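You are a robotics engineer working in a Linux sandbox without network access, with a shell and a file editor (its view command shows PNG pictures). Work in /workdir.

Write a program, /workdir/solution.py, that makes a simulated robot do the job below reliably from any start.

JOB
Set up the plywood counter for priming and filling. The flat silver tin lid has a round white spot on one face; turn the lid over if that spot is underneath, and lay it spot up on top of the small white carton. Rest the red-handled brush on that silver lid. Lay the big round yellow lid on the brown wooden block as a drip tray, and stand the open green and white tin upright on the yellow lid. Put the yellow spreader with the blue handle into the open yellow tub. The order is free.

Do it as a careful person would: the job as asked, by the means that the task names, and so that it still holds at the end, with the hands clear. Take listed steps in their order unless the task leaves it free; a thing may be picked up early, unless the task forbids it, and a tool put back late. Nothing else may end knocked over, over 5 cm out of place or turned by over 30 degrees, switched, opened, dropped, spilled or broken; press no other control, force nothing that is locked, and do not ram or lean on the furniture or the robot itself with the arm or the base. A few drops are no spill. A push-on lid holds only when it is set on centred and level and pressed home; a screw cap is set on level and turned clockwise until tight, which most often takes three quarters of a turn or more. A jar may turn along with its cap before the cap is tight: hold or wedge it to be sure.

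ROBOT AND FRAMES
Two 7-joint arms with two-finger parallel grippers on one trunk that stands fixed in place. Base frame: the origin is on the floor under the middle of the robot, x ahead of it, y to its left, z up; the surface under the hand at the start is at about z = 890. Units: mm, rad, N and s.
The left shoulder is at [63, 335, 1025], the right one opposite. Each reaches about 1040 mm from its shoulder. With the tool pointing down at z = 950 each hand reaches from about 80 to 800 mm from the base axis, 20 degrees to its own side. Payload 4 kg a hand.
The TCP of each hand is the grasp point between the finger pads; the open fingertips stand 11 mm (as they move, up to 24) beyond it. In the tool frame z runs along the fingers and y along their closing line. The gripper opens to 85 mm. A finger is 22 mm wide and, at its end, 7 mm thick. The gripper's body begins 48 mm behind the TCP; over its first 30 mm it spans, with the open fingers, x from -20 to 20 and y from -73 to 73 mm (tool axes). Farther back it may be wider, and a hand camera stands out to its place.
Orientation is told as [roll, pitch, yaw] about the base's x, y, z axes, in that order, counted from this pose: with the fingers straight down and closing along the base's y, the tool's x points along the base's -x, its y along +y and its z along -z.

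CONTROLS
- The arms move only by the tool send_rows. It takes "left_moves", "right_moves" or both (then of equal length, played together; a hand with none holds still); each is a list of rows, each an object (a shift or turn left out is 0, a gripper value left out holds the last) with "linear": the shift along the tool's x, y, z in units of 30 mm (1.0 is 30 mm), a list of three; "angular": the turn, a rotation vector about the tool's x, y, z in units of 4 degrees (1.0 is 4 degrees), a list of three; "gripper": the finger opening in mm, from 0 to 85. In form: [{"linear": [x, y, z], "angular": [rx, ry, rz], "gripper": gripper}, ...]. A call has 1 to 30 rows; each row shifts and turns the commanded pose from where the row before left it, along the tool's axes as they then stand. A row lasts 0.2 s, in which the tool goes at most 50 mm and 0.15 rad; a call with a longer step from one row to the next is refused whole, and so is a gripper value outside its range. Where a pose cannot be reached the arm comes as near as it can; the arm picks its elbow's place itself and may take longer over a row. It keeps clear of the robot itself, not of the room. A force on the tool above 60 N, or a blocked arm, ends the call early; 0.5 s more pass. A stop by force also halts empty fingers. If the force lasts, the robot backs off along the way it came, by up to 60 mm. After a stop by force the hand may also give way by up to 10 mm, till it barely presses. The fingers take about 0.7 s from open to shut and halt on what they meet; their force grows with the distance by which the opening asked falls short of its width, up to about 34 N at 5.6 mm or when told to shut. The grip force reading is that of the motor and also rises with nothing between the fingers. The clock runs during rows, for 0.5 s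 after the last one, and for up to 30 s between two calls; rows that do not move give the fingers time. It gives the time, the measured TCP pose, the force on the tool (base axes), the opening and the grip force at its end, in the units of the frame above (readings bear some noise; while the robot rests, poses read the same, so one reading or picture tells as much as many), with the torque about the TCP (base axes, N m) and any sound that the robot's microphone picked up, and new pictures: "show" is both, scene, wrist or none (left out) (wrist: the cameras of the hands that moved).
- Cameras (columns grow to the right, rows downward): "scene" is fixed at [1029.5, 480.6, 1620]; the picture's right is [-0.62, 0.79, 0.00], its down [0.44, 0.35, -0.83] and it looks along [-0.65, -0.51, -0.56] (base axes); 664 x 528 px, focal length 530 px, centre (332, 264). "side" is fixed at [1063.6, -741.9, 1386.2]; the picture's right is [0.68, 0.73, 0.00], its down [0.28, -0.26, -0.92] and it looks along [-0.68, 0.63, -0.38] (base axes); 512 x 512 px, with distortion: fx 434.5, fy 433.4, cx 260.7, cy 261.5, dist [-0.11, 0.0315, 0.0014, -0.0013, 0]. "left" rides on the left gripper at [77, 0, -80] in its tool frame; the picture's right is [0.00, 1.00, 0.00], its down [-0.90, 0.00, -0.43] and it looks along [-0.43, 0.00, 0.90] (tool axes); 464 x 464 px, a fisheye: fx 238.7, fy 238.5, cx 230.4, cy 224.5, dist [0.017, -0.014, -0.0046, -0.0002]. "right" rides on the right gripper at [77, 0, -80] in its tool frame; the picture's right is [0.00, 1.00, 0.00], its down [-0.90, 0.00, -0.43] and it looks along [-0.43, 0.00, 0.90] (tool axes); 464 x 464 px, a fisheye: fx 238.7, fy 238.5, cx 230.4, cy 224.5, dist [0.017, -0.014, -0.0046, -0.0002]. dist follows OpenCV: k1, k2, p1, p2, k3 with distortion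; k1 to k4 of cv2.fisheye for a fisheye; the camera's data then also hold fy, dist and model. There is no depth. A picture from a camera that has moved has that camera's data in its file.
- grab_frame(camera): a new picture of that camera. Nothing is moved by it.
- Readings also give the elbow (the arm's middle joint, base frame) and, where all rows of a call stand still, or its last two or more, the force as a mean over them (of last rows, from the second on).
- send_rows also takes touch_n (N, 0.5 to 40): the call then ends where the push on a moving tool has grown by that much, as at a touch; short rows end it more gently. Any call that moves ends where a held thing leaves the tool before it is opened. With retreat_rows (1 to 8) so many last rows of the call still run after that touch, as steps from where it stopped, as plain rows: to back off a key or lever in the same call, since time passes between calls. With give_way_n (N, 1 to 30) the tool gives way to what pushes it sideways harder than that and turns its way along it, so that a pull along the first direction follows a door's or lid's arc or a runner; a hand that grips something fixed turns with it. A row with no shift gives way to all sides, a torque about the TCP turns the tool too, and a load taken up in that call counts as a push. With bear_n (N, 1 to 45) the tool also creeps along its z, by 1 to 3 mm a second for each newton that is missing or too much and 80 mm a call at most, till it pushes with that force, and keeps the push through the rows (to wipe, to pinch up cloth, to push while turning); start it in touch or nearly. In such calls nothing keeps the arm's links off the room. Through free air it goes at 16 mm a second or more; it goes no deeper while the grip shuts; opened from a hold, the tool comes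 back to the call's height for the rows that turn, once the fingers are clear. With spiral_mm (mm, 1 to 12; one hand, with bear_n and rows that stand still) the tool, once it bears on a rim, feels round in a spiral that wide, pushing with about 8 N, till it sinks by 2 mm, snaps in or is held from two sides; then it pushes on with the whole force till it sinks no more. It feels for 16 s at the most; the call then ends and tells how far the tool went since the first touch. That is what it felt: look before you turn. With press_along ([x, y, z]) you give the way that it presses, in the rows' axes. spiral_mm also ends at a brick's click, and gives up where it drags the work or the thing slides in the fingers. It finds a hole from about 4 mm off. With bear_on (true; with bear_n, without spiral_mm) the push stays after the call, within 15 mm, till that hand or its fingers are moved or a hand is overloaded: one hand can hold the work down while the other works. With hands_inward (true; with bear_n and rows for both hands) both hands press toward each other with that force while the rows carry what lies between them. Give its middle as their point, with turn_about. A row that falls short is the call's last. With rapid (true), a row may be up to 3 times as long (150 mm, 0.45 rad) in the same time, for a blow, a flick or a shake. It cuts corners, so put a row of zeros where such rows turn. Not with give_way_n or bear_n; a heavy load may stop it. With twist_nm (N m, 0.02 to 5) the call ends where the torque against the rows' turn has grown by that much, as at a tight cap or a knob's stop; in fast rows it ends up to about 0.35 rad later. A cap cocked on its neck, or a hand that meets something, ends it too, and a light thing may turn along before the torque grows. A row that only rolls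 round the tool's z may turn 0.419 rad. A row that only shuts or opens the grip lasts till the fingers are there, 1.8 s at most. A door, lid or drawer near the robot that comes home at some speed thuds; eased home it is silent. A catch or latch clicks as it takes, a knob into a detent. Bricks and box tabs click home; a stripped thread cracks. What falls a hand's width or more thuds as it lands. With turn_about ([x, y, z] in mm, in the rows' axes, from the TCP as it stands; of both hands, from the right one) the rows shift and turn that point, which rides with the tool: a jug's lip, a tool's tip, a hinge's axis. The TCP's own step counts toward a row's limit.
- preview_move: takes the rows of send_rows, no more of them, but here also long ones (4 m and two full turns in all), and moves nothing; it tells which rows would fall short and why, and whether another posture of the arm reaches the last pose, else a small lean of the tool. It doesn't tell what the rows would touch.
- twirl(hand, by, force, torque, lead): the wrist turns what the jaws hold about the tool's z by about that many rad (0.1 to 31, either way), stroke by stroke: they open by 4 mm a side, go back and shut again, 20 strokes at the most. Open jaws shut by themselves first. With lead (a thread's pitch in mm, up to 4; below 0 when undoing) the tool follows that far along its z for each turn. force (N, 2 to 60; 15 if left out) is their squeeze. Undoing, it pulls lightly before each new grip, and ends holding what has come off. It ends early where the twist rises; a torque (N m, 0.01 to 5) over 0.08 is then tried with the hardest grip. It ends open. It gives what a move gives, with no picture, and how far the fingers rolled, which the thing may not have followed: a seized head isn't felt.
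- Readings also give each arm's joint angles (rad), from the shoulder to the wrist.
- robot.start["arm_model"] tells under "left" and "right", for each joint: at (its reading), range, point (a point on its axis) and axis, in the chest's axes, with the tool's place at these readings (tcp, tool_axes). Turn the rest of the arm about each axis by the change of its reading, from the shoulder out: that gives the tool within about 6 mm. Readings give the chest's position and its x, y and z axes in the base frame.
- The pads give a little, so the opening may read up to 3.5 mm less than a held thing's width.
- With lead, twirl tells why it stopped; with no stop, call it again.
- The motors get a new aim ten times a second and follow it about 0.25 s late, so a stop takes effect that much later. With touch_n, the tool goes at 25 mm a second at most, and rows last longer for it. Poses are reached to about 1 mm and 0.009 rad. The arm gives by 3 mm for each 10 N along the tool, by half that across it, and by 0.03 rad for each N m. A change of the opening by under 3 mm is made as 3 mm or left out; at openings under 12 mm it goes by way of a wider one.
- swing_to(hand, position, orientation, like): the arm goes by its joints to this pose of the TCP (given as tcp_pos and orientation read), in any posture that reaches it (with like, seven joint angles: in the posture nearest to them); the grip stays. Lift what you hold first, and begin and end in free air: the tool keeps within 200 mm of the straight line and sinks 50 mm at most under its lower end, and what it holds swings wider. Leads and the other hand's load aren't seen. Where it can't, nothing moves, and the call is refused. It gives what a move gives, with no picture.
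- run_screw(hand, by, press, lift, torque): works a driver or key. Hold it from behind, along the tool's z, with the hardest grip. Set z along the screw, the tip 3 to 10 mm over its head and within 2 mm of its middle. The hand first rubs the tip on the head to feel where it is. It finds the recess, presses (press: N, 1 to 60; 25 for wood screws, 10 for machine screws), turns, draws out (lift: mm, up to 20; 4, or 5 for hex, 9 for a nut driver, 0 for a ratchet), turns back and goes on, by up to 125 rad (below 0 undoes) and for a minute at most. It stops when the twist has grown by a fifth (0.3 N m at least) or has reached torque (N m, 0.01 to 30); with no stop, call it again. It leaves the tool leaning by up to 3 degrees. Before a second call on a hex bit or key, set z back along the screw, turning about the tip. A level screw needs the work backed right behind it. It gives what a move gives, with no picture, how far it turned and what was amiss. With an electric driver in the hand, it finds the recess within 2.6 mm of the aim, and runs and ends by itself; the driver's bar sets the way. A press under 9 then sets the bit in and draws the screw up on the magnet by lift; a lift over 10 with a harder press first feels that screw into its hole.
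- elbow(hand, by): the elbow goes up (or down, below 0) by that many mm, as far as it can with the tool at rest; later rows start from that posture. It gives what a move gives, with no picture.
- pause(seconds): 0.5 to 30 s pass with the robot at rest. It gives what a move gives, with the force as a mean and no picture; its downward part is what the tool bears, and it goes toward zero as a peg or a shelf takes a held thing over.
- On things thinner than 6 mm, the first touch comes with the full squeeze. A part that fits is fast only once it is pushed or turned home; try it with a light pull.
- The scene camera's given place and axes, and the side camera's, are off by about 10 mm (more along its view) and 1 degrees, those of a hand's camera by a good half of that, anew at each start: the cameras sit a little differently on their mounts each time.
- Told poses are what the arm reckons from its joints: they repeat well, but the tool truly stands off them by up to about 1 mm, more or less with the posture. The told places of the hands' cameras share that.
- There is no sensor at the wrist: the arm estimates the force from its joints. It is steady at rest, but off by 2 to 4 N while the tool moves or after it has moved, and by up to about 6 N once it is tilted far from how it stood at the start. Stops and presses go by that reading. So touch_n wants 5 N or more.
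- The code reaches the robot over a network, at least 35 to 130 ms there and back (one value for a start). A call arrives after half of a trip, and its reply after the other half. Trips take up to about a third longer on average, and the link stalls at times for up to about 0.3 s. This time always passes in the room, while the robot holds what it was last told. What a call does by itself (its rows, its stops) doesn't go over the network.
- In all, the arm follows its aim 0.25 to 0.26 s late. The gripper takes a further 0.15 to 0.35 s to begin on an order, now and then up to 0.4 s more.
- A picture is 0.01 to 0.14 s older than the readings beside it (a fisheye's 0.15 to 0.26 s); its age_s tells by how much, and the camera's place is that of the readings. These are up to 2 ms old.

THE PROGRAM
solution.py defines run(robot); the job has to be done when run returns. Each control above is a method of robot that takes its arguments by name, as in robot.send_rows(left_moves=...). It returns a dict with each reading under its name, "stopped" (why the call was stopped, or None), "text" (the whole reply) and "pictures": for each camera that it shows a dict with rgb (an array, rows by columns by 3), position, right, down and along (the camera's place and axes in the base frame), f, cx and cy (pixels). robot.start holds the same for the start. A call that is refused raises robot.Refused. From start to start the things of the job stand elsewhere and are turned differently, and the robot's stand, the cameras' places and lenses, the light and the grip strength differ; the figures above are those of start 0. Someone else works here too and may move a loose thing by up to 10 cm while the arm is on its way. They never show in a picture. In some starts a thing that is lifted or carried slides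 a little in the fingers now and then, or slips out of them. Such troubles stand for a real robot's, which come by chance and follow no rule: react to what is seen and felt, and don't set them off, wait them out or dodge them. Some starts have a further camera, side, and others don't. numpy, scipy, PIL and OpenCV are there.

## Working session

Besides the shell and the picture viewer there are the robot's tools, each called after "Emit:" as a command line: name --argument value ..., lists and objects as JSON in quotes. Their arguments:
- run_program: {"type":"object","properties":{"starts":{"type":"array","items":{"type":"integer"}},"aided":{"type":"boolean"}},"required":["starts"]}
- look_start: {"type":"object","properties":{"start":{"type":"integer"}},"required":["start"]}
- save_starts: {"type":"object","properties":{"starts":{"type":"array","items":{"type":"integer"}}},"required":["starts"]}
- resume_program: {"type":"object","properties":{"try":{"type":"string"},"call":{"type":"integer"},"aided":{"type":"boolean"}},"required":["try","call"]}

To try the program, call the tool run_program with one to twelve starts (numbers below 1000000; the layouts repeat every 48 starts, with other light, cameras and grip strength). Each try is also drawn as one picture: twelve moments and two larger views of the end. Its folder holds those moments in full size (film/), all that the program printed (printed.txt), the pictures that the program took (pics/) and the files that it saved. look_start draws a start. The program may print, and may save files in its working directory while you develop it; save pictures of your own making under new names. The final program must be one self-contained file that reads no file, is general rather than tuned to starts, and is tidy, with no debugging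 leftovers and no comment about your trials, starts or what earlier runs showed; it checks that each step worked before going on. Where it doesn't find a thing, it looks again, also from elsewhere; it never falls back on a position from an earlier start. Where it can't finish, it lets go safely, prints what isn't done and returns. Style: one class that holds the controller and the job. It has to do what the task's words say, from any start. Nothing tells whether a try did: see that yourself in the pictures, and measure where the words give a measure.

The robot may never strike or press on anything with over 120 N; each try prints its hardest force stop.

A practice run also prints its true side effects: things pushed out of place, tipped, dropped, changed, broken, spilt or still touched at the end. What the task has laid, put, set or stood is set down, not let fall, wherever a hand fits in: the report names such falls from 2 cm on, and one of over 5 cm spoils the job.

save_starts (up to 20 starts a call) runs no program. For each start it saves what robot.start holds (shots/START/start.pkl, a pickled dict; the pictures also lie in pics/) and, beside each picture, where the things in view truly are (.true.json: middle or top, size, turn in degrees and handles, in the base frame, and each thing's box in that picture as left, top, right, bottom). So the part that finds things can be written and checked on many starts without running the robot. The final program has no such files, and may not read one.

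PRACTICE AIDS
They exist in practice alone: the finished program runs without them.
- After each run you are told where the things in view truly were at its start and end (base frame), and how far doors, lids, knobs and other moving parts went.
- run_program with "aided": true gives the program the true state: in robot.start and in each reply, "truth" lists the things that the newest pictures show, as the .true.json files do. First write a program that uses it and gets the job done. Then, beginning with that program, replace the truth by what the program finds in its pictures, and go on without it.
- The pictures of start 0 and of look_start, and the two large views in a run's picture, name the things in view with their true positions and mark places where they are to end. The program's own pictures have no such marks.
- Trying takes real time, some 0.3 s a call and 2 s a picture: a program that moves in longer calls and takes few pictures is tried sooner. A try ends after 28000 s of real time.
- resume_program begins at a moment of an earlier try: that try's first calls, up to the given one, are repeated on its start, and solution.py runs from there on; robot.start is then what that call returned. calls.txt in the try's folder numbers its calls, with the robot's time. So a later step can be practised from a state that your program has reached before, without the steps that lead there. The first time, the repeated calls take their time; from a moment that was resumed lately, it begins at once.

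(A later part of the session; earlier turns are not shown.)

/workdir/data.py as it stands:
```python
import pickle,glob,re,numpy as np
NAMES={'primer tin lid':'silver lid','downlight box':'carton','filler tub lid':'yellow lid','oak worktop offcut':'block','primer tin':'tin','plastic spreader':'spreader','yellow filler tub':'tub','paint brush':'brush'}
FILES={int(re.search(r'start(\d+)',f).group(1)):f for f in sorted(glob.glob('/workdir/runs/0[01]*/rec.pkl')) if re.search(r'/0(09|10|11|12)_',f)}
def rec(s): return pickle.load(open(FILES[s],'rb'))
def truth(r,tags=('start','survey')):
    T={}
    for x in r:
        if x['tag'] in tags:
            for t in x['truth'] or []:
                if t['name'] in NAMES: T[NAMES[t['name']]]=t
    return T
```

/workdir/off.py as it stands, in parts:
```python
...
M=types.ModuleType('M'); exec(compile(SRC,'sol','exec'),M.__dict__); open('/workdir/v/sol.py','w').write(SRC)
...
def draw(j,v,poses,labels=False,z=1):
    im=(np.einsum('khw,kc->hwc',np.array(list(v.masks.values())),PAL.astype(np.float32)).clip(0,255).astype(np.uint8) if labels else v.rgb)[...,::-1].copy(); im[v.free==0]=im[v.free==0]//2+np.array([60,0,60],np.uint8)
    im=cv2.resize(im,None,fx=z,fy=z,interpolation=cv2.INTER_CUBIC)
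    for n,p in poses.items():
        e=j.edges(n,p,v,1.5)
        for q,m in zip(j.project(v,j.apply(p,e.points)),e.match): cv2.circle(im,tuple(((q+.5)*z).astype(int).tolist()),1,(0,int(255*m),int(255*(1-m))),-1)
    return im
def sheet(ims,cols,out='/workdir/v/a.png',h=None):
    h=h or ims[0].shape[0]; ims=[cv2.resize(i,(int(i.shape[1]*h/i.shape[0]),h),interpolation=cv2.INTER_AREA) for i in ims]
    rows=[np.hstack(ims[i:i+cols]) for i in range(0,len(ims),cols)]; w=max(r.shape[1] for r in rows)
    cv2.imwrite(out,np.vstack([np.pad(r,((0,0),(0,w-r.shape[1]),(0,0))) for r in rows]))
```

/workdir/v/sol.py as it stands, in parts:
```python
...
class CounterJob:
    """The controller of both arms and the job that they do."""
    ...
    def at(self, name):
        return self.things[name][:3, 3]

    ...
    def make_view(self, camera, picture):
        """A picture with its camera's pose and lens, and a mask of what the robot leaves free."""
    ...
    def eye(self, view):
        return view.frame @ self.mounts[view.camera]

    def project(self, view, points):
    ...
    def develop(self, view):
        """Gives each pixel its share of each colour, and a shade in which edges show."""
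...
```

View /workdir/runs/013_start0/film.png

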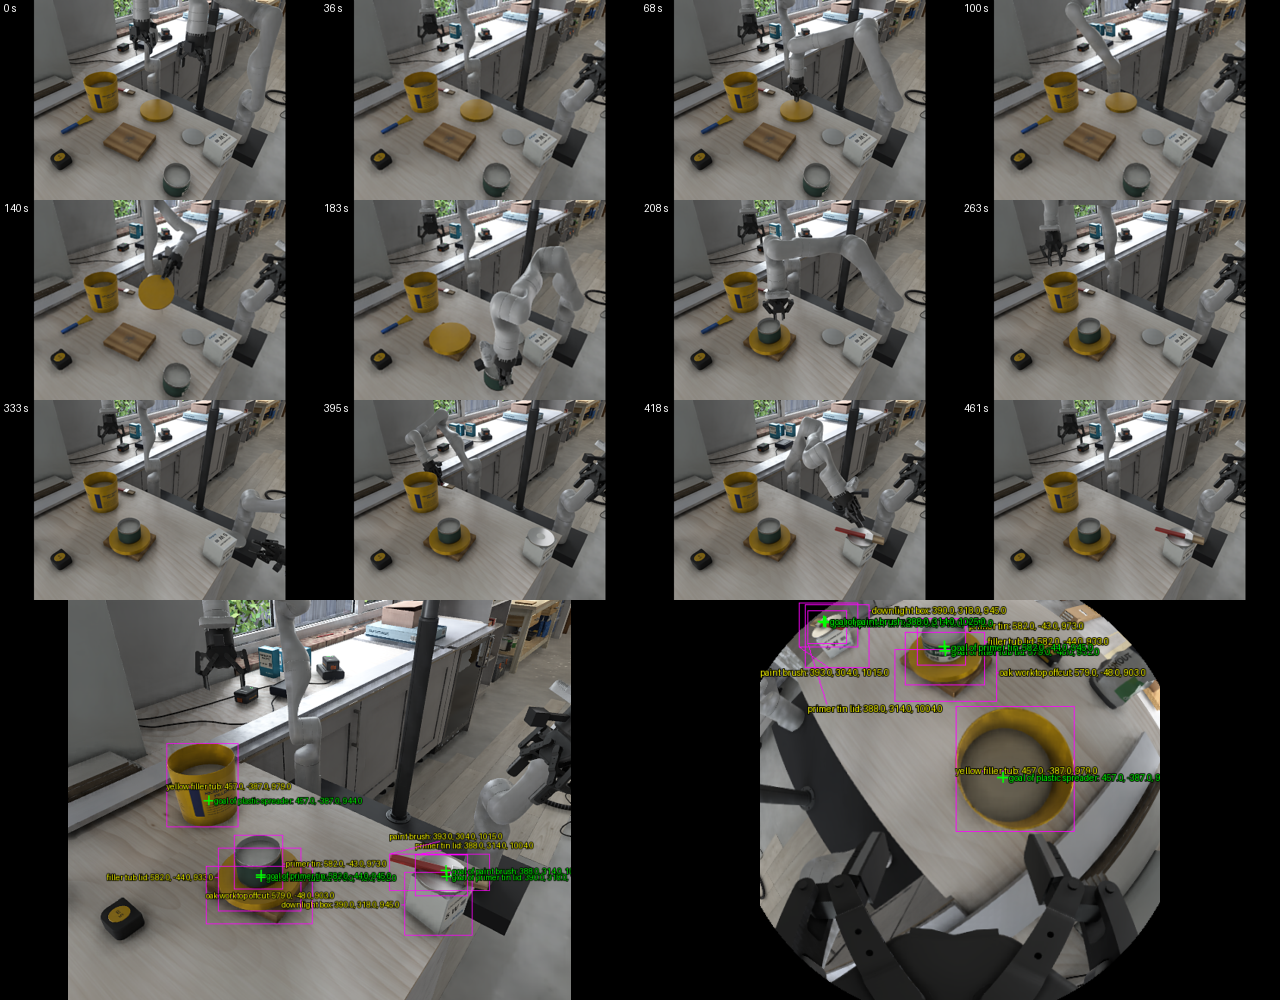

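```bash
cd /workdir; cat v/h0.txt | cut -c1-300; cat > lg.sh <<'E'
#!/bin/bash
# lg.sh rundir from to [width]
awk -v a=$2 -v b=$3 '$1>=a && $1<=b' /workdir/runs/$1/log.txt | sed -E 's/ q \[[^]]*\]//; s/\.0([],])/\1/g; s/, /,/g; s/ \[\] / /' | cut -c1-${4:-420}
E
chmod +x lg.sh; ./lg.sh 013_start3 54 72; ./lg.sh 013_start3 644 654; ./lg.sh 013_start3 2210 2222
```

```text
 8 | sye-r0.1/90 Gye-l2.4/45 Pye-l1.1/14 Gti-l1.6/58 Pti-l0.1/58 Gsp-r1.1/79 Psp-r2.2/64 ssi-l4.6/62 ssi-l2.2/62 Gsi-l1.5/0 Psi-l0.0/13 Gbr-r0.7/45 Pbr-r1.0/45 | n139 l26 55s
13 | sye-r0.0/90 Gye-r1.9/45 Pye-r1.8/14 Gti-l3.1/44 Pti-l0.0/45 Gsp-r11.3/79 Psp-r10.4/79ASIDE Gsp-r0.9/79 Psp-r2.2/64 ssi-r2.5/62 ssi-r2.0/62 ssi-r0.9/90 Gsi-l2.1/32 Psi-l0.2/13 Gbr-r0.1/70 Pbr-r1.1/70 | n160 l31 57s
54 96 r swing [237,11.7,937.1] F [0.8,-1.9,-2] w 56.8 dq 0.00  
59 look tub(698,-368,890)0.59/109 e3 blo(743,119,890)0.73/110 e2 yel(328,-40,888)0.64/109 e2 tin(813,356,889)0.59/130 e2 car(496,233,890)0.56/89 e1 sil(620,225,890)0.55/48 e4 spr(677,-123,889)0.59/82 e2 bru(517,-287,890)0.60/80 e2 spot False gone truth [('sil',[623,229,894],180),('yel',[330,-42,907],0),('tin',[812,356,925],0),('spr',[676,-122,898],0),('bru',[517,-287,896],1)]
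59 ACT G yellow lid right 0.41221196639542024 45.0
60 101 r send_ [250.2,4.7,918.3] F [0,-2.2,-2.4] w 56.8   
61 102 r send_ ['touch_n'] [259.1,-0.7,908.8] F [0.4,-2.4,-2.2] w 56.8   
62 108 r send_ [300.4,-23.6,1035.4] F [0.9,-2.3,-2.8] w 56.8   
63 110 r send_ [299.7,-23.7,1035] F [1.1,-2.7,-2.4] w 19.9   
64 111 r send_ [299.7,-23.9,1065.4] F [0.6,-3,-3.1] w 19.9   
69 look tub(698,-368,890)0.61/114 e3 blo(743,119,890)0.72/111 e2 yel(364,-63,972)0.61/98 e6 tin(813,356,889)0.59/130 e2 car(496,233,890)0.55/89 e1 sil(621,226,890)0.53/51 e3 spr(677,-123,889)0.66/83 e2 bru(517,-287,889)0.62/82 e1 spot False gone truth [('sil',[623,229,894],180),('yel',[378,-70,989],43),('tin',[812,356,925],0),('spr',[676,-122,898],0),('bru',[517,-287,896],1)]
70 115 r swing [456,20.4,1070.6] F [2.3,-4.4,-3.1] w 0.0 dq 0.80 stopped (right hand): the held thing left the tool; the commanded pose is now the measured one 
71 117 r send_ [453.6,21.7,1071.6] F [1.4,-3.5,-2.5] w 47.1   
72 118 r send_ [413.8,36.3,1099] F [1.3,-3.4,-2.1] w 47.1   
644 850 r swing [223.7,83,937] F [-0.3,-2.6,-2.3] w 57.2 dq 0.03  
649 look tub(709,-413,889)0.53/84 e2 blo(810,73,890)0.75/134 e3 tin(812,353,891)0.63/132 e3 car(497,233,891)0.55/110 e2 sil(630,389,891)0.44/61 e2 spr(716,-416,938)0.00/0 e-1 bru(517,-287,889)0.61/56 e1 yel(330,62,889)0.60/115 e2 spot False gone truth [('sil',[630,390,894],180),('yel',[329,65,907],0),('tin',[812,356,925],0),('bru',[517,-287,896],1)]
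649 ACT G yellow lid right 0.29748768137798076 45.0
650 856 r send_ [241.6,78.5,918.7] F [-2.8,-1.8,-0.9] w 57.2   
651 857 r send_ ['touch_n'] [251.4,76.7,909.1] F [-1.5,-2.2,-1.7] w 57.2   
652 863 r send_ [297,69.2,1035.9] F [-0.2,-3,-4.3] w 57.2   
653 865 r send_ [296.6,69.3,1036.2] F [-0.2,-2.5,-3.7] w 0.0  stopped in row 1 (right hand): the held thing left the tool; the commanded pose is now the measured one 
654 867 r send_ [296.6,69.3,1036.3] F [-0.2,-2.4,-4] w 57.6   
2210 2756 r swing [517.5,-289.3,962.2] F [-2,-1.1,-2.1] w 57.2 dq 0.01  
2215 look tub(709,-413,890)0.52/77 e3 blo(810,74,891)0.68/68 e3 tin(828,78,939)0.65/108 e4 car(495,232,891)0.53/64 e2 sil(496,220,1001)0.60/61 e2 spr(716,-416,938)0.00/0 e-1 bru(518,-286,889)0.66/94 e2 yel(823,80,916)0.65/63 e4 spot True gone truth [('sil',[496,222,1004],0),('yel',[823,84,933],0),('tin',[826,82,973],0),('bru',[517,-287,896],1)]
2215 ACT G brush right -2.366201555944374 69.34796394000301
2216 2759 r send_ [518.5,-288.8,931.5] F [-1.9,-1.4,-1.6] w 57.2   
2217 2761 r send_ ['touch_n'] [519.3,-290,916.3] F [-0.8,-1.8,-0.9] w 57.2   
2218 2761 r send_ [518.3,-290.4,917.4] F [-0.9,-1.6,-1.3] w 57.2   
2219 2763 r send_ [518.4,-290.5,917.5] F [-0.7,-1.8,-1.4] w 22.0   
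2220 2764 r send_ [517.8,-289.2,953.1] F [-1.2,-2,-1] w 0.0  stopped in row 5 (right hand): the held thing left the tool; the commanded pose is now the measured one 
2221 2766 r send_ [518,-289.2,953.2] F [-1.1,-1.9,-1] w 47.1   
2222 2768 r send_ [516.4,-307.4,999.9] F [-1.2,-0.5,-1.6] w 47.1   
```

```bash
cd /workdir; ./lg.sh 013_start3 215 300 150 | head -60; echo; ./lg.sh 013_start3 692 800 130 | head -50
```

```text
215 look tub(709,-413,890)0.56/109 e2 blo(809,73,890)0.75/112 e2 tin(813,358,888)0.54/111 e3 car(496,233,891)0.59/86 e2 sil(621,229,890)0.50/83 e2 spr
215 ACT s silver lid left -1.5959831177236798 90.0
216 357 l send_ [621.2,230,933.5] F [-0.1,0.3,0.1] w 0.0   
217 359 l send_ ['touch_n'] [621.3,230.4,922.6] F [-0.2,0.2,-1.2] w 0.0  stopped in row 7 (left hand): the force on the tool changed by as much as was
218 363 l send_ ['bear_n'] [629.2,392,922.7] F [0.9,-1.7,7.7] w 0.0   
219 364 l send_ [628.4,393.8,967] F [-0.2,0,0.7] w 0.0   
224 look tub(709,-413,890)0.56/109 e2 blo(809,73,890)0.75/97 e2 tin(814,356,889)0.57/125 e3 car(495,233,891)0.54/69 e2 sil(629,390,890)0.51/79 e1 spr(
225 369 l send_ [628.4,393.5,966.9] F [-0.3,-0.4,0.6] w 44.8   
226 370 l swing [627.4,424.2,962.7] F [-0.7,0.7,-1] w 44.8 dq 0.02  
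227 371 l swing [622.2,454.3,963.5] F [-0.4,-0.4,0.6] w 44.8 dq 0.01  
228 372 l swing [615.9,471,959.9] F [1.2,0,-1.6] w 44.8 dq 0.01  
229 374 l swing [587.4,521.7,935.5] F [-1.1,0,-0.5] w 44.8 dq 0.01  
230 376 l swing [577.5,516.2,895.4] F [-0.6,2.6,-1.2] w 44.8 dq 0.01  
231 377 l swing [579.2,514.4,898.4] F [-2,0.5,-1.9] w 44.8 dq 0.01  
232 378 l swing [593.1,498.5,911.6] F [-1.6,4.1,-2.6] w 44.8 dq 0.00  
233 379 l swing [615.8,470.4,928.8] F [-2.8,2.7,-2.2] w 44.8 dq 0.01  
238 look tub(709,-413,890)0.54/132 e2 blo(810,73,890)0.76/121 e3 tin(812,352,890)0.57/145 e3 car(496,233,891)0.56/89 e2 sil(628,387,890)0.55/76 e3 spr
239 384 l send_ [615.8,470.4,928.6] F [-3,2.6,-2.3] w 0.0   
240 385 l swing [595.8,461.8,942.7] F [-2.8,2.8,-2.4] w 0.0 dq 0.02  
241 386 l swing [541.6,406.6,954] F [0.4,2.6,-2.8] w 0.0 dq 0.01  
242 388 l swing [553.5,397.9,957.4] F [-0.8,2.9,-1.4] w 0.0 dq 0.00  
243 389 l swing [565.7,396.9,957.1] F [-0.3,0.9,0] w 0.0 dq 0.00  
244 390 l swing [580.5,396.5,958.8] F [-0.5,1.2,-0.9] w 0.0 dq 0.00  
245 391 l swing [628.8,387.5,973] F [0.4,1.6,-1] w 0.0 dq 0.01  
250 look tub(709,-413,889)0.57/109 e2 blo(809,73,890)0.76/97 e2 tin(813,355,890)0.60/124 e2 car(495,233,892)0.52/71 e2 sil(629,390,890)0.52/79 e1 spr(
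251 397 l send_ [628.7,387.5,972.9] F [0.2,2,-1] w 45.2   
252 399 l swing [675,452.7,962] F [-0.6,1.7,-2] w 45.2 dq 0.03  
253 400 l swing [660.3,535.8,927.9] F [-0.8,1.6,-0.6] w 45.2 dq 0.01  
254 402 l swing [628,502.5,909.6] F [-2.6,3.5,-1.3] w 45.2 dq 0.01  
255 403 l swing [621.7,497.8,911.3] F [-1.2,2.8,-1.1] w 45.2 dq 0.02  
256 404 l swing [615.9,470,929.6] F [-2.5,2.8,-1] w 45.2 dq 0.01  
261 look tub(709,-413,889)0.54/132 e2 blo(810,73,891)0.76/121 e3 tin(813,353,891)0.58/146 e3 car(496,233,891)0.55/89 e2 sil(629,388,890)0.55/76 e2 spr
262 409 l send_ [615.6,470.4,929.1] F [-2,3.2,-0.6] w 0.0   
263 410 l swing [637.9,454.6,962.2] F [-1.2,2.4,-2.2] w 0.0 dq 0.01  
264 411 l swing [635.6,432.9,955] F [-0.6,4,-1.2] w 0.0 dq 0.02  
265 413 l swing [633.5,392.2,958.2] F [-0.6,0.1,-1] w 0.0 dq 0.02  
266 414 l swing [628.7,388.1,967] F [-0.6,0.5,-1.3] w 0.0 dq 0.01  
267 415 l swing [629.1,388,973.1] F [-0.2,0.4,-1.4] w 0.0 dq 0.01  
272 look tub(709,-413,889)0.56/109 e2 blo(809,73,891)0.75/97 e2 tin(812,355,891)0.60/126 e2 car(495,232,892)0.53/71 e3 sil(629,390,890)0.53/78 e1 spr(
273 421 l send_ [629.1,387.9,972.8] F [-0.1,0.3,-1.4] w 45.2   
274 422 l swing [628.5,396.6,975.2] F [-0.9,0,-1.1] w 45.2 dq 0.00  
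275 423 l swing [625.3,412.2,970.6] F [-1,0.9,-2.2] w 45.2 dq 0.00  
276 424 l swing [622.5,443.1,972.6] F [0.1,1.1,-1.8] w 45.2 dq 0.01  
277 426 l swing [618.1,467.3,951.5] F [-1,2.2,-0.6] w 45.2 dq 0.01  
278 427 l swing [617.2,466.9,943.1] F [-2.2,3.4,-1.7] w 45.2 dq 0.02  
279 428 l swing [615.2,470.1,929.3] F [-1.3,1.9,-1.6] w 45.2 dq 0.00  
284 look tub(708,-413,889)0.54/132 e2 blo(810,73,891)0.76/121 e3 tin(813,352,892)0.60/145 e4 car(496,233,891)0.56/89 e2 sil(628,388,890)0.55/76 e2 spr
285 433 l send_ [615,470.2,929] F [-1.5,1.8,-1.8] w 0.0   
286 434 l swing [633.7,439.5,944.9] F [-0.8,2.5,-2.1] w 0.0 dq 0.01  
287 436 l swing [671.4,314.4,957.3] F [-1,1.5,-1.3] w 0.0 dq 0.02  
288 438 l swing [671.3,319.6,955.1] F [0,1.7,-0.8] w 0.0 dq 0.02  
289 439 l swing [672,328,954.3] F [-1,2.2,-1.2] w 0.0 dq 0.02  
290 440 l swing [683.4,386.5,987.7] F [-1,-0.5,-0.1] w 0.0 dq 0.00  
291 441 l swing [629.1,387.9,973.5] F [0.1,-0.1,-0.1] w 0.0 dq 0.01  
296 look tub(709,-413,889)0.57/109 e2 blo(810,73,891)0.75/97 e3 tin(812,354,892)0.60/124 e3 car(495,232,892)0.52/71 e3 sil(629,390,890)0.52/80 e1 spr(
297 447 l send_ [629,387.7,972.6] F [1.3,0.2,-0.5] w 45.2   
298 449 l swing [644.9,379.1,987.8] F [-0.8,1.1,0.3] w 45.2 dq 0.03  
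299 450 l swing [636.6,410.9,965.4] F [-0.3,1.3,-2] w 45.2 dq 0.03  
300 451 l swing [635.4,420.5,962.8] F [-0.3,1.1,-1.7] w 45.2 dq 0.03  

692 survey tub(708,-413,890)0.56/185 e2 blo(810,74,890)0.76/331 e2 tin(812,354,891)0.66/251 e2 car(496,233,891)0.62/249 e2 sil(631
693 940 l send_ [330,399.9,1240.1] F [-1.1,1.8,-1.8] w 45.2   
694 942 l swing [443.3,531.9,1217.2] F [-1.3,0.2,-2.6] w 45.2 dq 0.01  
695 945 l swing [615.9,477.1,923.7] F [-1.5,3.6,-2.3] w 45.2 dq 0.00  
700 look tub(709,-413,889)0.54/131 e2 blo(810,73,891)0.75/119 e3 tin(813,352,892)0.59/146 e4 car(496,234,891)0.57/88 e2 sil(629,38
701 949 l send_ [615.7,477.4,924.1] F [-1.4,3.7,-2.5] w 0.0   
702 950 l swing [636.4,512.1,907.8] F [-3,2.9,-2.3] w 0.0 dq 0.01  
703 951 l swing [641.2,502.5,906.8] F [-0.7,2.1,-1.4] w 0.0 dq 0.02  
704 953 l swing [649.7,494.7,913.3] F [-2.2,3.3,-0.7] w 0.0 dq 0.01  
705 954 l swing [653,493.5,917.8] F [-0.5,1.8,-2] w 0.0 dq 0.01  
706 955 l swing [656.2,490.8,924.5] F [-1.7,1.2,-0.8] w 0.0 dq 0.01  
707 956 l swing [663.6,485.6,940.3] F [-1.6,0.4,-1.9] w 0.0 dq 0.03  
708 957 l swing [662.9,471.6,950.1] F [-0.5,1,-0.9] w 0.0 dq 0.03  
709 958 l swing [661.8,459.5,959.5] F [-0.6,0.3,-1.1] w 0.0 dq 0.03  
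710 959 l swing [629.9,388.4,973.5] F [-0.5,-1.1,-1.4] w 0.0 dq 0.04  
715 look tub(709,-413,889)0.57/109 e2 blo(810,73,891)0.76/97 e2 tin(813,355,892)0.59/131 e3 car(494,232,892)0.53/71 e3 sil(629,391
716 964 l send_ [630,388.5,973.3] F [-0.6,-1.1,-1.3] w 45.6   
717 966 l swing [614.4,458.7,980.5] F [-1.3,0.5,-0.9] w 45.6 dq 0.04  
718 968 l swing [609.6,463.8,969.4] F [-0.2,0.1,0.5] w 45.6 dq 0.05  
719 970 l swing [575.2,537.7,922.8] F [-2.5,3.9,-2.7] w 45.6 dq 0.04  
720 972 l swing [590.9,513.4,903.2] F [-2.5,3.7,-3.1] w 45.6 dq 0.05  
721 973 l swing [596.6,483.4,896.5] F [-3.8,2.9,-3] w 45.6 dq 0.05  
726 look tub(709,-413,889)0.52/130 e2 blo(810,73,891)0.74/116 e2 tin(813,353,892)0.58/159 e4 car(496,234,891)0.57/83 e2 sil(629,38
727 978 l send_ [596.6,483.5,896.5] F [-3.7,2.8,-3] w 0.0   
728 979 l swing [602.5,484.6,873.6] F [-3.4,4.1,-2.3] w 0.0 dq 0.02  
729 981 l swing [672.8,503.2,888.5] F [-1.7,2.1,-0.7] w 0.0 dq 0.06  
730 982 l swing [703.8,484.8,971.7] F [-1.2,1.1,-1.7] w 0.0 dq 0.08  
731 984 l swing [703.6,461.9,990.3] F [-1.1,2.1,-1.6] w 0.0 dq 0.08  
732 985 l swing [682.4,419.4,978.5] F [-0.4,1.9,-1.2] w 0.0 dq 0.06  
733 986 l swing [643.8,368.2,966.3] F [-0.2,0.6,-1.9] w 0.0 dq 0.01  
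734 987 l swing [633.4,373.1,966.9] F [-0.5,0,-0.5] w 0.0 dq 0.02  
735 989 l swing [630.1,388.5,974] F [-0.4,0,-1] w 0.0 dq 0.04  
740 look tub(709,-413,889)0.56/109 e2 blo(810,73,891)0.76/97 e2 tin(813,355,892)0.60/131 e3 car(494,232,892)0.57/67 e3 sil(629,391
741 994 l send_ [630.2,388.5,973.9] F [-0.5,0.1,-1] w 44.8   
742 996 l swing [617.2,441.4,960.2] F [0.2,-0.3,-1.7] w 44.8 dq 0.04  
743 997 l swing [609.7,437.9,967.1] F [-0.6,0.5,-1.4] w 44.8 dq 0.04  
744 998 l swing [578.1,456.6,960.3] F [-2.4,2,-2.9] w 44.8 dq 0.01  
745 999 l swing [545.5,492.1,931.1] F [-1,-0.1,-2.1] w 44.8 dq 0.01  
746 1000 l swing [532.8,505.6,917.6] F [0.4,1.9,-0.6] w 44.8 dq 0.02  
747 1001 l swing [531.2,494.5,890.8] F [-2.4,2.6,0.4] w 44.8 dq 0.02  
748 1003 l swing [544.8,496.9,874.8] F [0.4,2.3,-1.4] w 44.8 dq 0.02  
749 1004 l swing [597,482.3,896.6] F [-2.3,4.4,-3.8] w 44.8 dq 0.03  
754 look tub(709,-413,889)0.52/130 e2 blo(810,73,891)0.74/116 e2 tin(813,353,892)0.58/159 e4 car(496,233,891)0.58/83 e2 sil(629,38
755 1009 l send_ [596.7,482.4,896.8] F [-2.1,5.5,-3.3] w 0.0   
756 1011 l swing [621.2,510.9,903.5] F [-2.3,2.8,-2] w 0.0 dq 0.02  
757 1012 l swing [647.2,509.5,926] F [-3.1,1.4,-0.7] w 0.0 dq 0.01  
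758 1013 l swing [659.4,501.9,949.3] F [-1.7,2.3,-0.3] w 0.0 dq 0.03  
759 1015 l swing [655.3,440.1,973.4] F [-0.9,0.2,-1] w 0.0 dq 0.02  
760 1016 l swing [643.5,413.7,972.5] F [-0.2,1.2,-1.8] w 0.0 dq 0.02  
761 1017 l swing [637.5,401.8,974.3] F [-0.8,0.5,0.7] w 0.0 dq 0.03  
```

```bash
cd /workdir; ./lg.sh 013_start3 1148 1156 170;  ./lg.sh 013_start3 1606 1619 170; ./lg.sh 013_start3 2074 2112 170; grep -n "^653 \|^70 " runs/013_start3/calls.txt | cut -c1-400; grep -E "^(109|132) look" runs/013_start0/log.txt | cut -c1-330
```

```text
1148 look tub(709,-413,889)0.52/83 e2 blo(810,73,890)0.75/134 e2 tin(813,354,891)0.62/132 e3 car(497,233,891)0.55/110 e2 sil(630,389,891)0.45/61 e2 spr(716,-416,938)0.00/
1148 ACT G yellow lid right 0.32090764183409837 45.0
1149 1466 r send_ [241,77.7,919.1] F [-0.1,-3,-1.7] w 57.6   
1150 1468 r send_ ['touch_n'] [250.5,76,908.8] F [-0.9,-1.7,-2.9] w 57.6   
1151 1473 r send_ [297.6,67.9,1035.7] F [-0.8,-2.6,-4.1] w 57.6   
1152 1475 r send_ [297.7,67.9,1035.6] F [-0.9,-2.6,-4] w 19.9   
1153 1476 r send_ [297.1,67.8,1066.5] F [-0.1,-3.3,-4.4] w 0.0  stopped in row 4 (right hand): the held thing left the tool; the commanded pose is now the measured one 
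1154 1478 r send_ [297.2,67.8,1066.6] F [-0.1,-3.3,-4.4] w 46.7   
1155 1480 r send_ [262,74,1101.9] F [0.2,-2.6,-3.2] w 46.7   
1156 1481 r send_ [262.3,73.9,1101.8] F [0,-2.5,-3.1] w 84.7   
1606 2015 l swing [241.1,1.9,936.1] F [-1.6,0.3,-1.1] w 57.2 dq 0.01  
1611 look tub(709,-412,890)0.57/109 e2 blo(810,73,891)0.77/121 e3 tin(813,354,892)0.57/110 e3 car(497,233,891)0.58/114 e2 sil(629,388,891)0.42/50 e2 spr(716,-416,938)0.00
1611 ACT G yellow lid left 0.2044308259246277 45.0
1612 2021 l send_ [259.4,10.1,918.6] F [-0.9,-0.3,-1.4] w 57.2   
1613 2022 l send_ ['touch_n'] [268.1,14.1,908.1] F [-0.6,1,0.2] w 57.2   
1614 2028 l send_ [308.6,39.7,1036.4] F [-0.6,1.7,-0.8] w 57.2   
1615 2029 l send_ [308.6,39.6,1036.6] F [-0.7,1.9,-0.9] w 0.0   
1616 2031 l send_ [308.7,39.6,1036.5] F [-0.6,1.8,-0.9] w 56.8   
1617 2037 l send_ [268,15.6,908.1] F [-1.8,1.3,-0.9] w 56.8   
1618 2038 l send_ [243.8,0.7,936.9] F [-0.9,1.4,-3] w 56.8   
1619 2040 l send_ [244.2,0.8,937] F [-0.5,3.1,-2.7] w 84.7   
2074 look tub(709,-412,890)0.56/78 e2 blo(810,73,890)0.76/134 e2 tin(812,353,891)0.62/133 e3 car(496,233,891)0.55/94 e2 sil(630,389,891)0.45/61 e2 spr(716,-416,938)0.00/0
2074 ACT G yellow lid right 0.3251307785916562 45.0
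2075 2580 r send_ [238.6,79.2,918.9] F [-0.8,-2.7,-1.9] w 57.2   
2076 2582 r send_ ['touch_n'] [250.1,77.2,908.4] F [-0.3,-2.7,-2.5] w 57.2   
2077 2588 r send_ [296.5,68.4,1035.6] F [-1.6,-1.7,-4.5] w 57.2   
2078 2589 r send_ [296.5,68.3,1035.3] F [-1.7,-1.7,-4.4] w 19.9   
2079 2591 r send_ [295.7,69.7,1066.8] F [-1.9,-3.8,-3.8] w 19.9   
2084 look tub(709,-413,890)0.55/84 e2 blo(809,73,890)0.76/136 e2 tin(812,354,891)0.63/134 e3 car(496,233,891)0.55/92 e2 sil(630,389,891)0.45/62 e2 spr(716,-416,938)0.00/0
2085 2595 r swing [333.4,84.4,1087.7] F [-0.7,-2.8,-3.6] w 19.9 dq 0.01  
2086 2596 r swing [361.2,78.6,1093.5] F [-0.7,-4,-3.8] w 19.9 dq 0.01  
2087 2597 r swing [382.2,79.3,1095.4] F [-1.3,-3.4,-3.7] w 19.9 dq 0.01  
2088 2600 r swing [618.8,81.4,1107.6] F [-0.5,-4.8,-3.3] w 19.9 dq 0.02  
2089 2602 r swing [695.8,53.2,1050.7] F [-1.1,-4.4,-4] w 19.9 dq 0.02  
2090 2603 r swing [701,47.8,1039.8] F [-1.2,-4.4,-3] w 19.9 dq 0.00  
2091 2604 r swing [706,42.1,1028.1] F [0.1,-4.9,-2.8] w 19.9 dq 0.02  
2096 look tub(709,-412,890)0.48/67 e2 blo(807,75,890)0.66/108 e2 tin(813,354,891)0.61/135 e3 car(496,233,891)0.52/81 e2 sil(630,390,891)0.46/61 e2 spr(716,-416,938)0.00/0
2097 2608 r swing [704.6,46.2,1027.4] F [-0.2,-5.7,-4.1] w 19.9 dq 0.05  
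2102 look tub(709,-412,890)0.50/68 e2 blo(807,76,889)0.67/107 e2 tin(813,354,891)0.61/134 e2 car(496,233,891)0.54/82 e2 sil(630,390,891)0.46/61 e2 spr(716,-416,938)0.00/0
2103 2612 r swing [706.5,41.5,1026.2] F [-0.1,-3.9,-3.4] w 19.9 dq 0.06  
2108 look tub(709,-412,890)0.49/67 e2 blo(807,76,889)0.68/106 e2 tin(813,354,891)0.62/134 e3 car(496,233,891)0.54/83 e2 sil(630,390,891)0.45/61 e3 spr(716,-416,938)0.00/0
2108 ACT P yellow lid right -0.7226067012152135 14.012912335421412
2109 2615 r send_ [706,43.2,996.1] F [-0.7,-4.2,-3] w 19.9   
2110 2617 r send_ ['touch_n'] [706.1,43.2,981.4] F [-0.1,-4,-3.4] w 19.9   
2111 2618 r send_ [706.2,43.1,981.2] F [-0.3,-4,-3.3] w 47.7   
2112 2624 r send_ [688.4,32.4,1027.7] F [-0.8,-4,-4.8] w 47.7   
70:70 115.2 s swing_to
653:653 865.2 s send_rows
109 look tub(457,-387,891)0.64/115 e2 blo(578,-47,890)0.67/68 e2 yel(581,-44,916)0.74/97 e1 tin(625,254,889)0.60/136 e3 car(388,319,891)0.64/66 e3 sil(341,171,891)0.43/44 e19 spr(674,-356,890)0.68/74 e2 bru(282,-428,889)0.61/57 e2 spot False gone [] truth [('sil', [360.0, 173.0, 894.0], 180), ('yel', [582.0, -44.0, 933.0], 0), (
132 look tub(457,-387,891)0.64/113 e2 blo(578,-47,891)0.66/79 e2 yel(580,-43,915)0.75/101 e2 tin(580,-43,982)0.66/145 e3 car(387,319,891)0.66/71 e3 sil(352,175,891)0.55/68 e8 spr(674,-356,890)0.63/101 e2 bru(282,-428,889)0.70/46 e2 spot False gone [] truth [('sil', [360.0, 173.0, 894.0], 180), ('yel', [582.0, -44.0, 933.0], 0), 
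```

```bash
cd /workdir; cat > rp.py <<'E'
"""replay helpers for dev runs: load(rundir) -> list of records; restore(rec) -> job with state before, views"""
from off import *
import pickle,glob,sys
def load(d): return pickle.load(open(glob.glob('/workdir/runs/%s/rec.pkl'%d)[0],'rb'))
def restore(model,r,when='before'):
    j=M.CounterJob(SimpleNamespace(start={**r['shots'][0][2],'arm_model':model,'pictures':{}},Refused=ValueError))
    j.__dict__.update(pickle.loads(r[when])); V=[]
    if not j.white: j.white=pickle.loads(r['after'])['white']
    for c,p,now in r['shots']:
        j.now=now; V.append(j.develop(j.make_view(c,{**p,'rgb':cv2.imdecode(p['rgb'],1)})))
    j.views=V; return j,V
def get(d,n,when='before'):
    model,R=load(d); r=min(R,key=lambda r:abs(r['n']-n)); return (*restore(model,r,when),r)
def crop(j,v,c,half,poses,size=300):
    p=j.project(v,np.array([c],float))[0]; d=np.linalg.norm(j.eye(v)[:3,3]-c); h=int(np.clip(half*v.focal[0]/d,20,230)); z=2
    im=np.pad(draw(j,v,poses,z=z),((900,900),(900,900),(0,0))); x,y=(np.clip(p,-200,860)*z+900).astype(int)
    return cv2.resize(im[y-z*h:y+z*h,x-z*h:x+z*h],(size,size),interpolation=cv2.INTER_AREA)
if __name__=='__main__':   # rp.py out-cols half  dir:n:name ...
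    ims=[]
    for a in sys.argv[3:]:
        d,n,name=a.split(':'); j,V,r=get(d,int(n),'after'); name=[k for k in M.SIZE if k.startswith(name)][0]
        c=np.array(r['truth'][name]['centre']) if name in r['truth'] else j.at(name)
        ims+=[crop(j,v,c,float(sys.argv[2]),{name:j.things[name]} if name in j.things else {}) for v in (V if len(V)<6 else [V[k] for k in (1,2,6,8)])]
    sheet(ims,int(sys.argv[1]))
E
grep survey runs/013_start3/log.txt | sed -E 's/^([0-9]+) survey.*(yel\([^ ]* e[0-9]+).*truth/\1 \2/; s/^([0-9]+) survey.*truth/\1 -/' | grep -oE "^[0-9]+ [^ ]+( e[0-9]+)?|'yel', [^)]*" | paste - - ; python rp.py 4 150 013_start3:105:yel 013_start0:109:sil 013_start0:275:sil
```

```text
27 yel(411,-49,889)0.78/277 e1	'yel', [410.0, -50.0, 906.0], 0
102 -	'yel', [588.0, -52.0, 907.0], 0
134 -	'yel', [588.0, -52.0, 907.0], 0
163 -	'yel', [588.0, -52.0, 907.0], 0
619 yel(559,-76,889)0.80/274 e1	'yel', [559.0, -76.0, 907.0], 0
692 yel(435,54,890)0.71/271 e2	'yel', [434.0, 55.0, 907.0], 0
1114 yel(435,55,889)0.78/228 e2	'yel', [434.0, 55.0, 907.0], 0
1185 yel(334,54,889)0.77/263 e2	'yel', [335.0, 56.0, 907.0], 0
1596 yel(334,55,888)0.76/215 e2	'yel', [335.0, 56.0, 907.0], 0
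1650 yel(365,74,889)0.70/260 e1	'yel', [364.0, 75.0, 907.0], 0
2044 yel(364,74,887)0.74/218 e3	'yel', [364.0, 75.0, 907.0], 0
2251 yel(823,81,915)0.69/190 e2	'yel', [823.0, 84.0, 933.0], 0
2323 yel(823,81,915)0.68/212 e2	'yel', [823.0, 84.0, 933.0], 0
```

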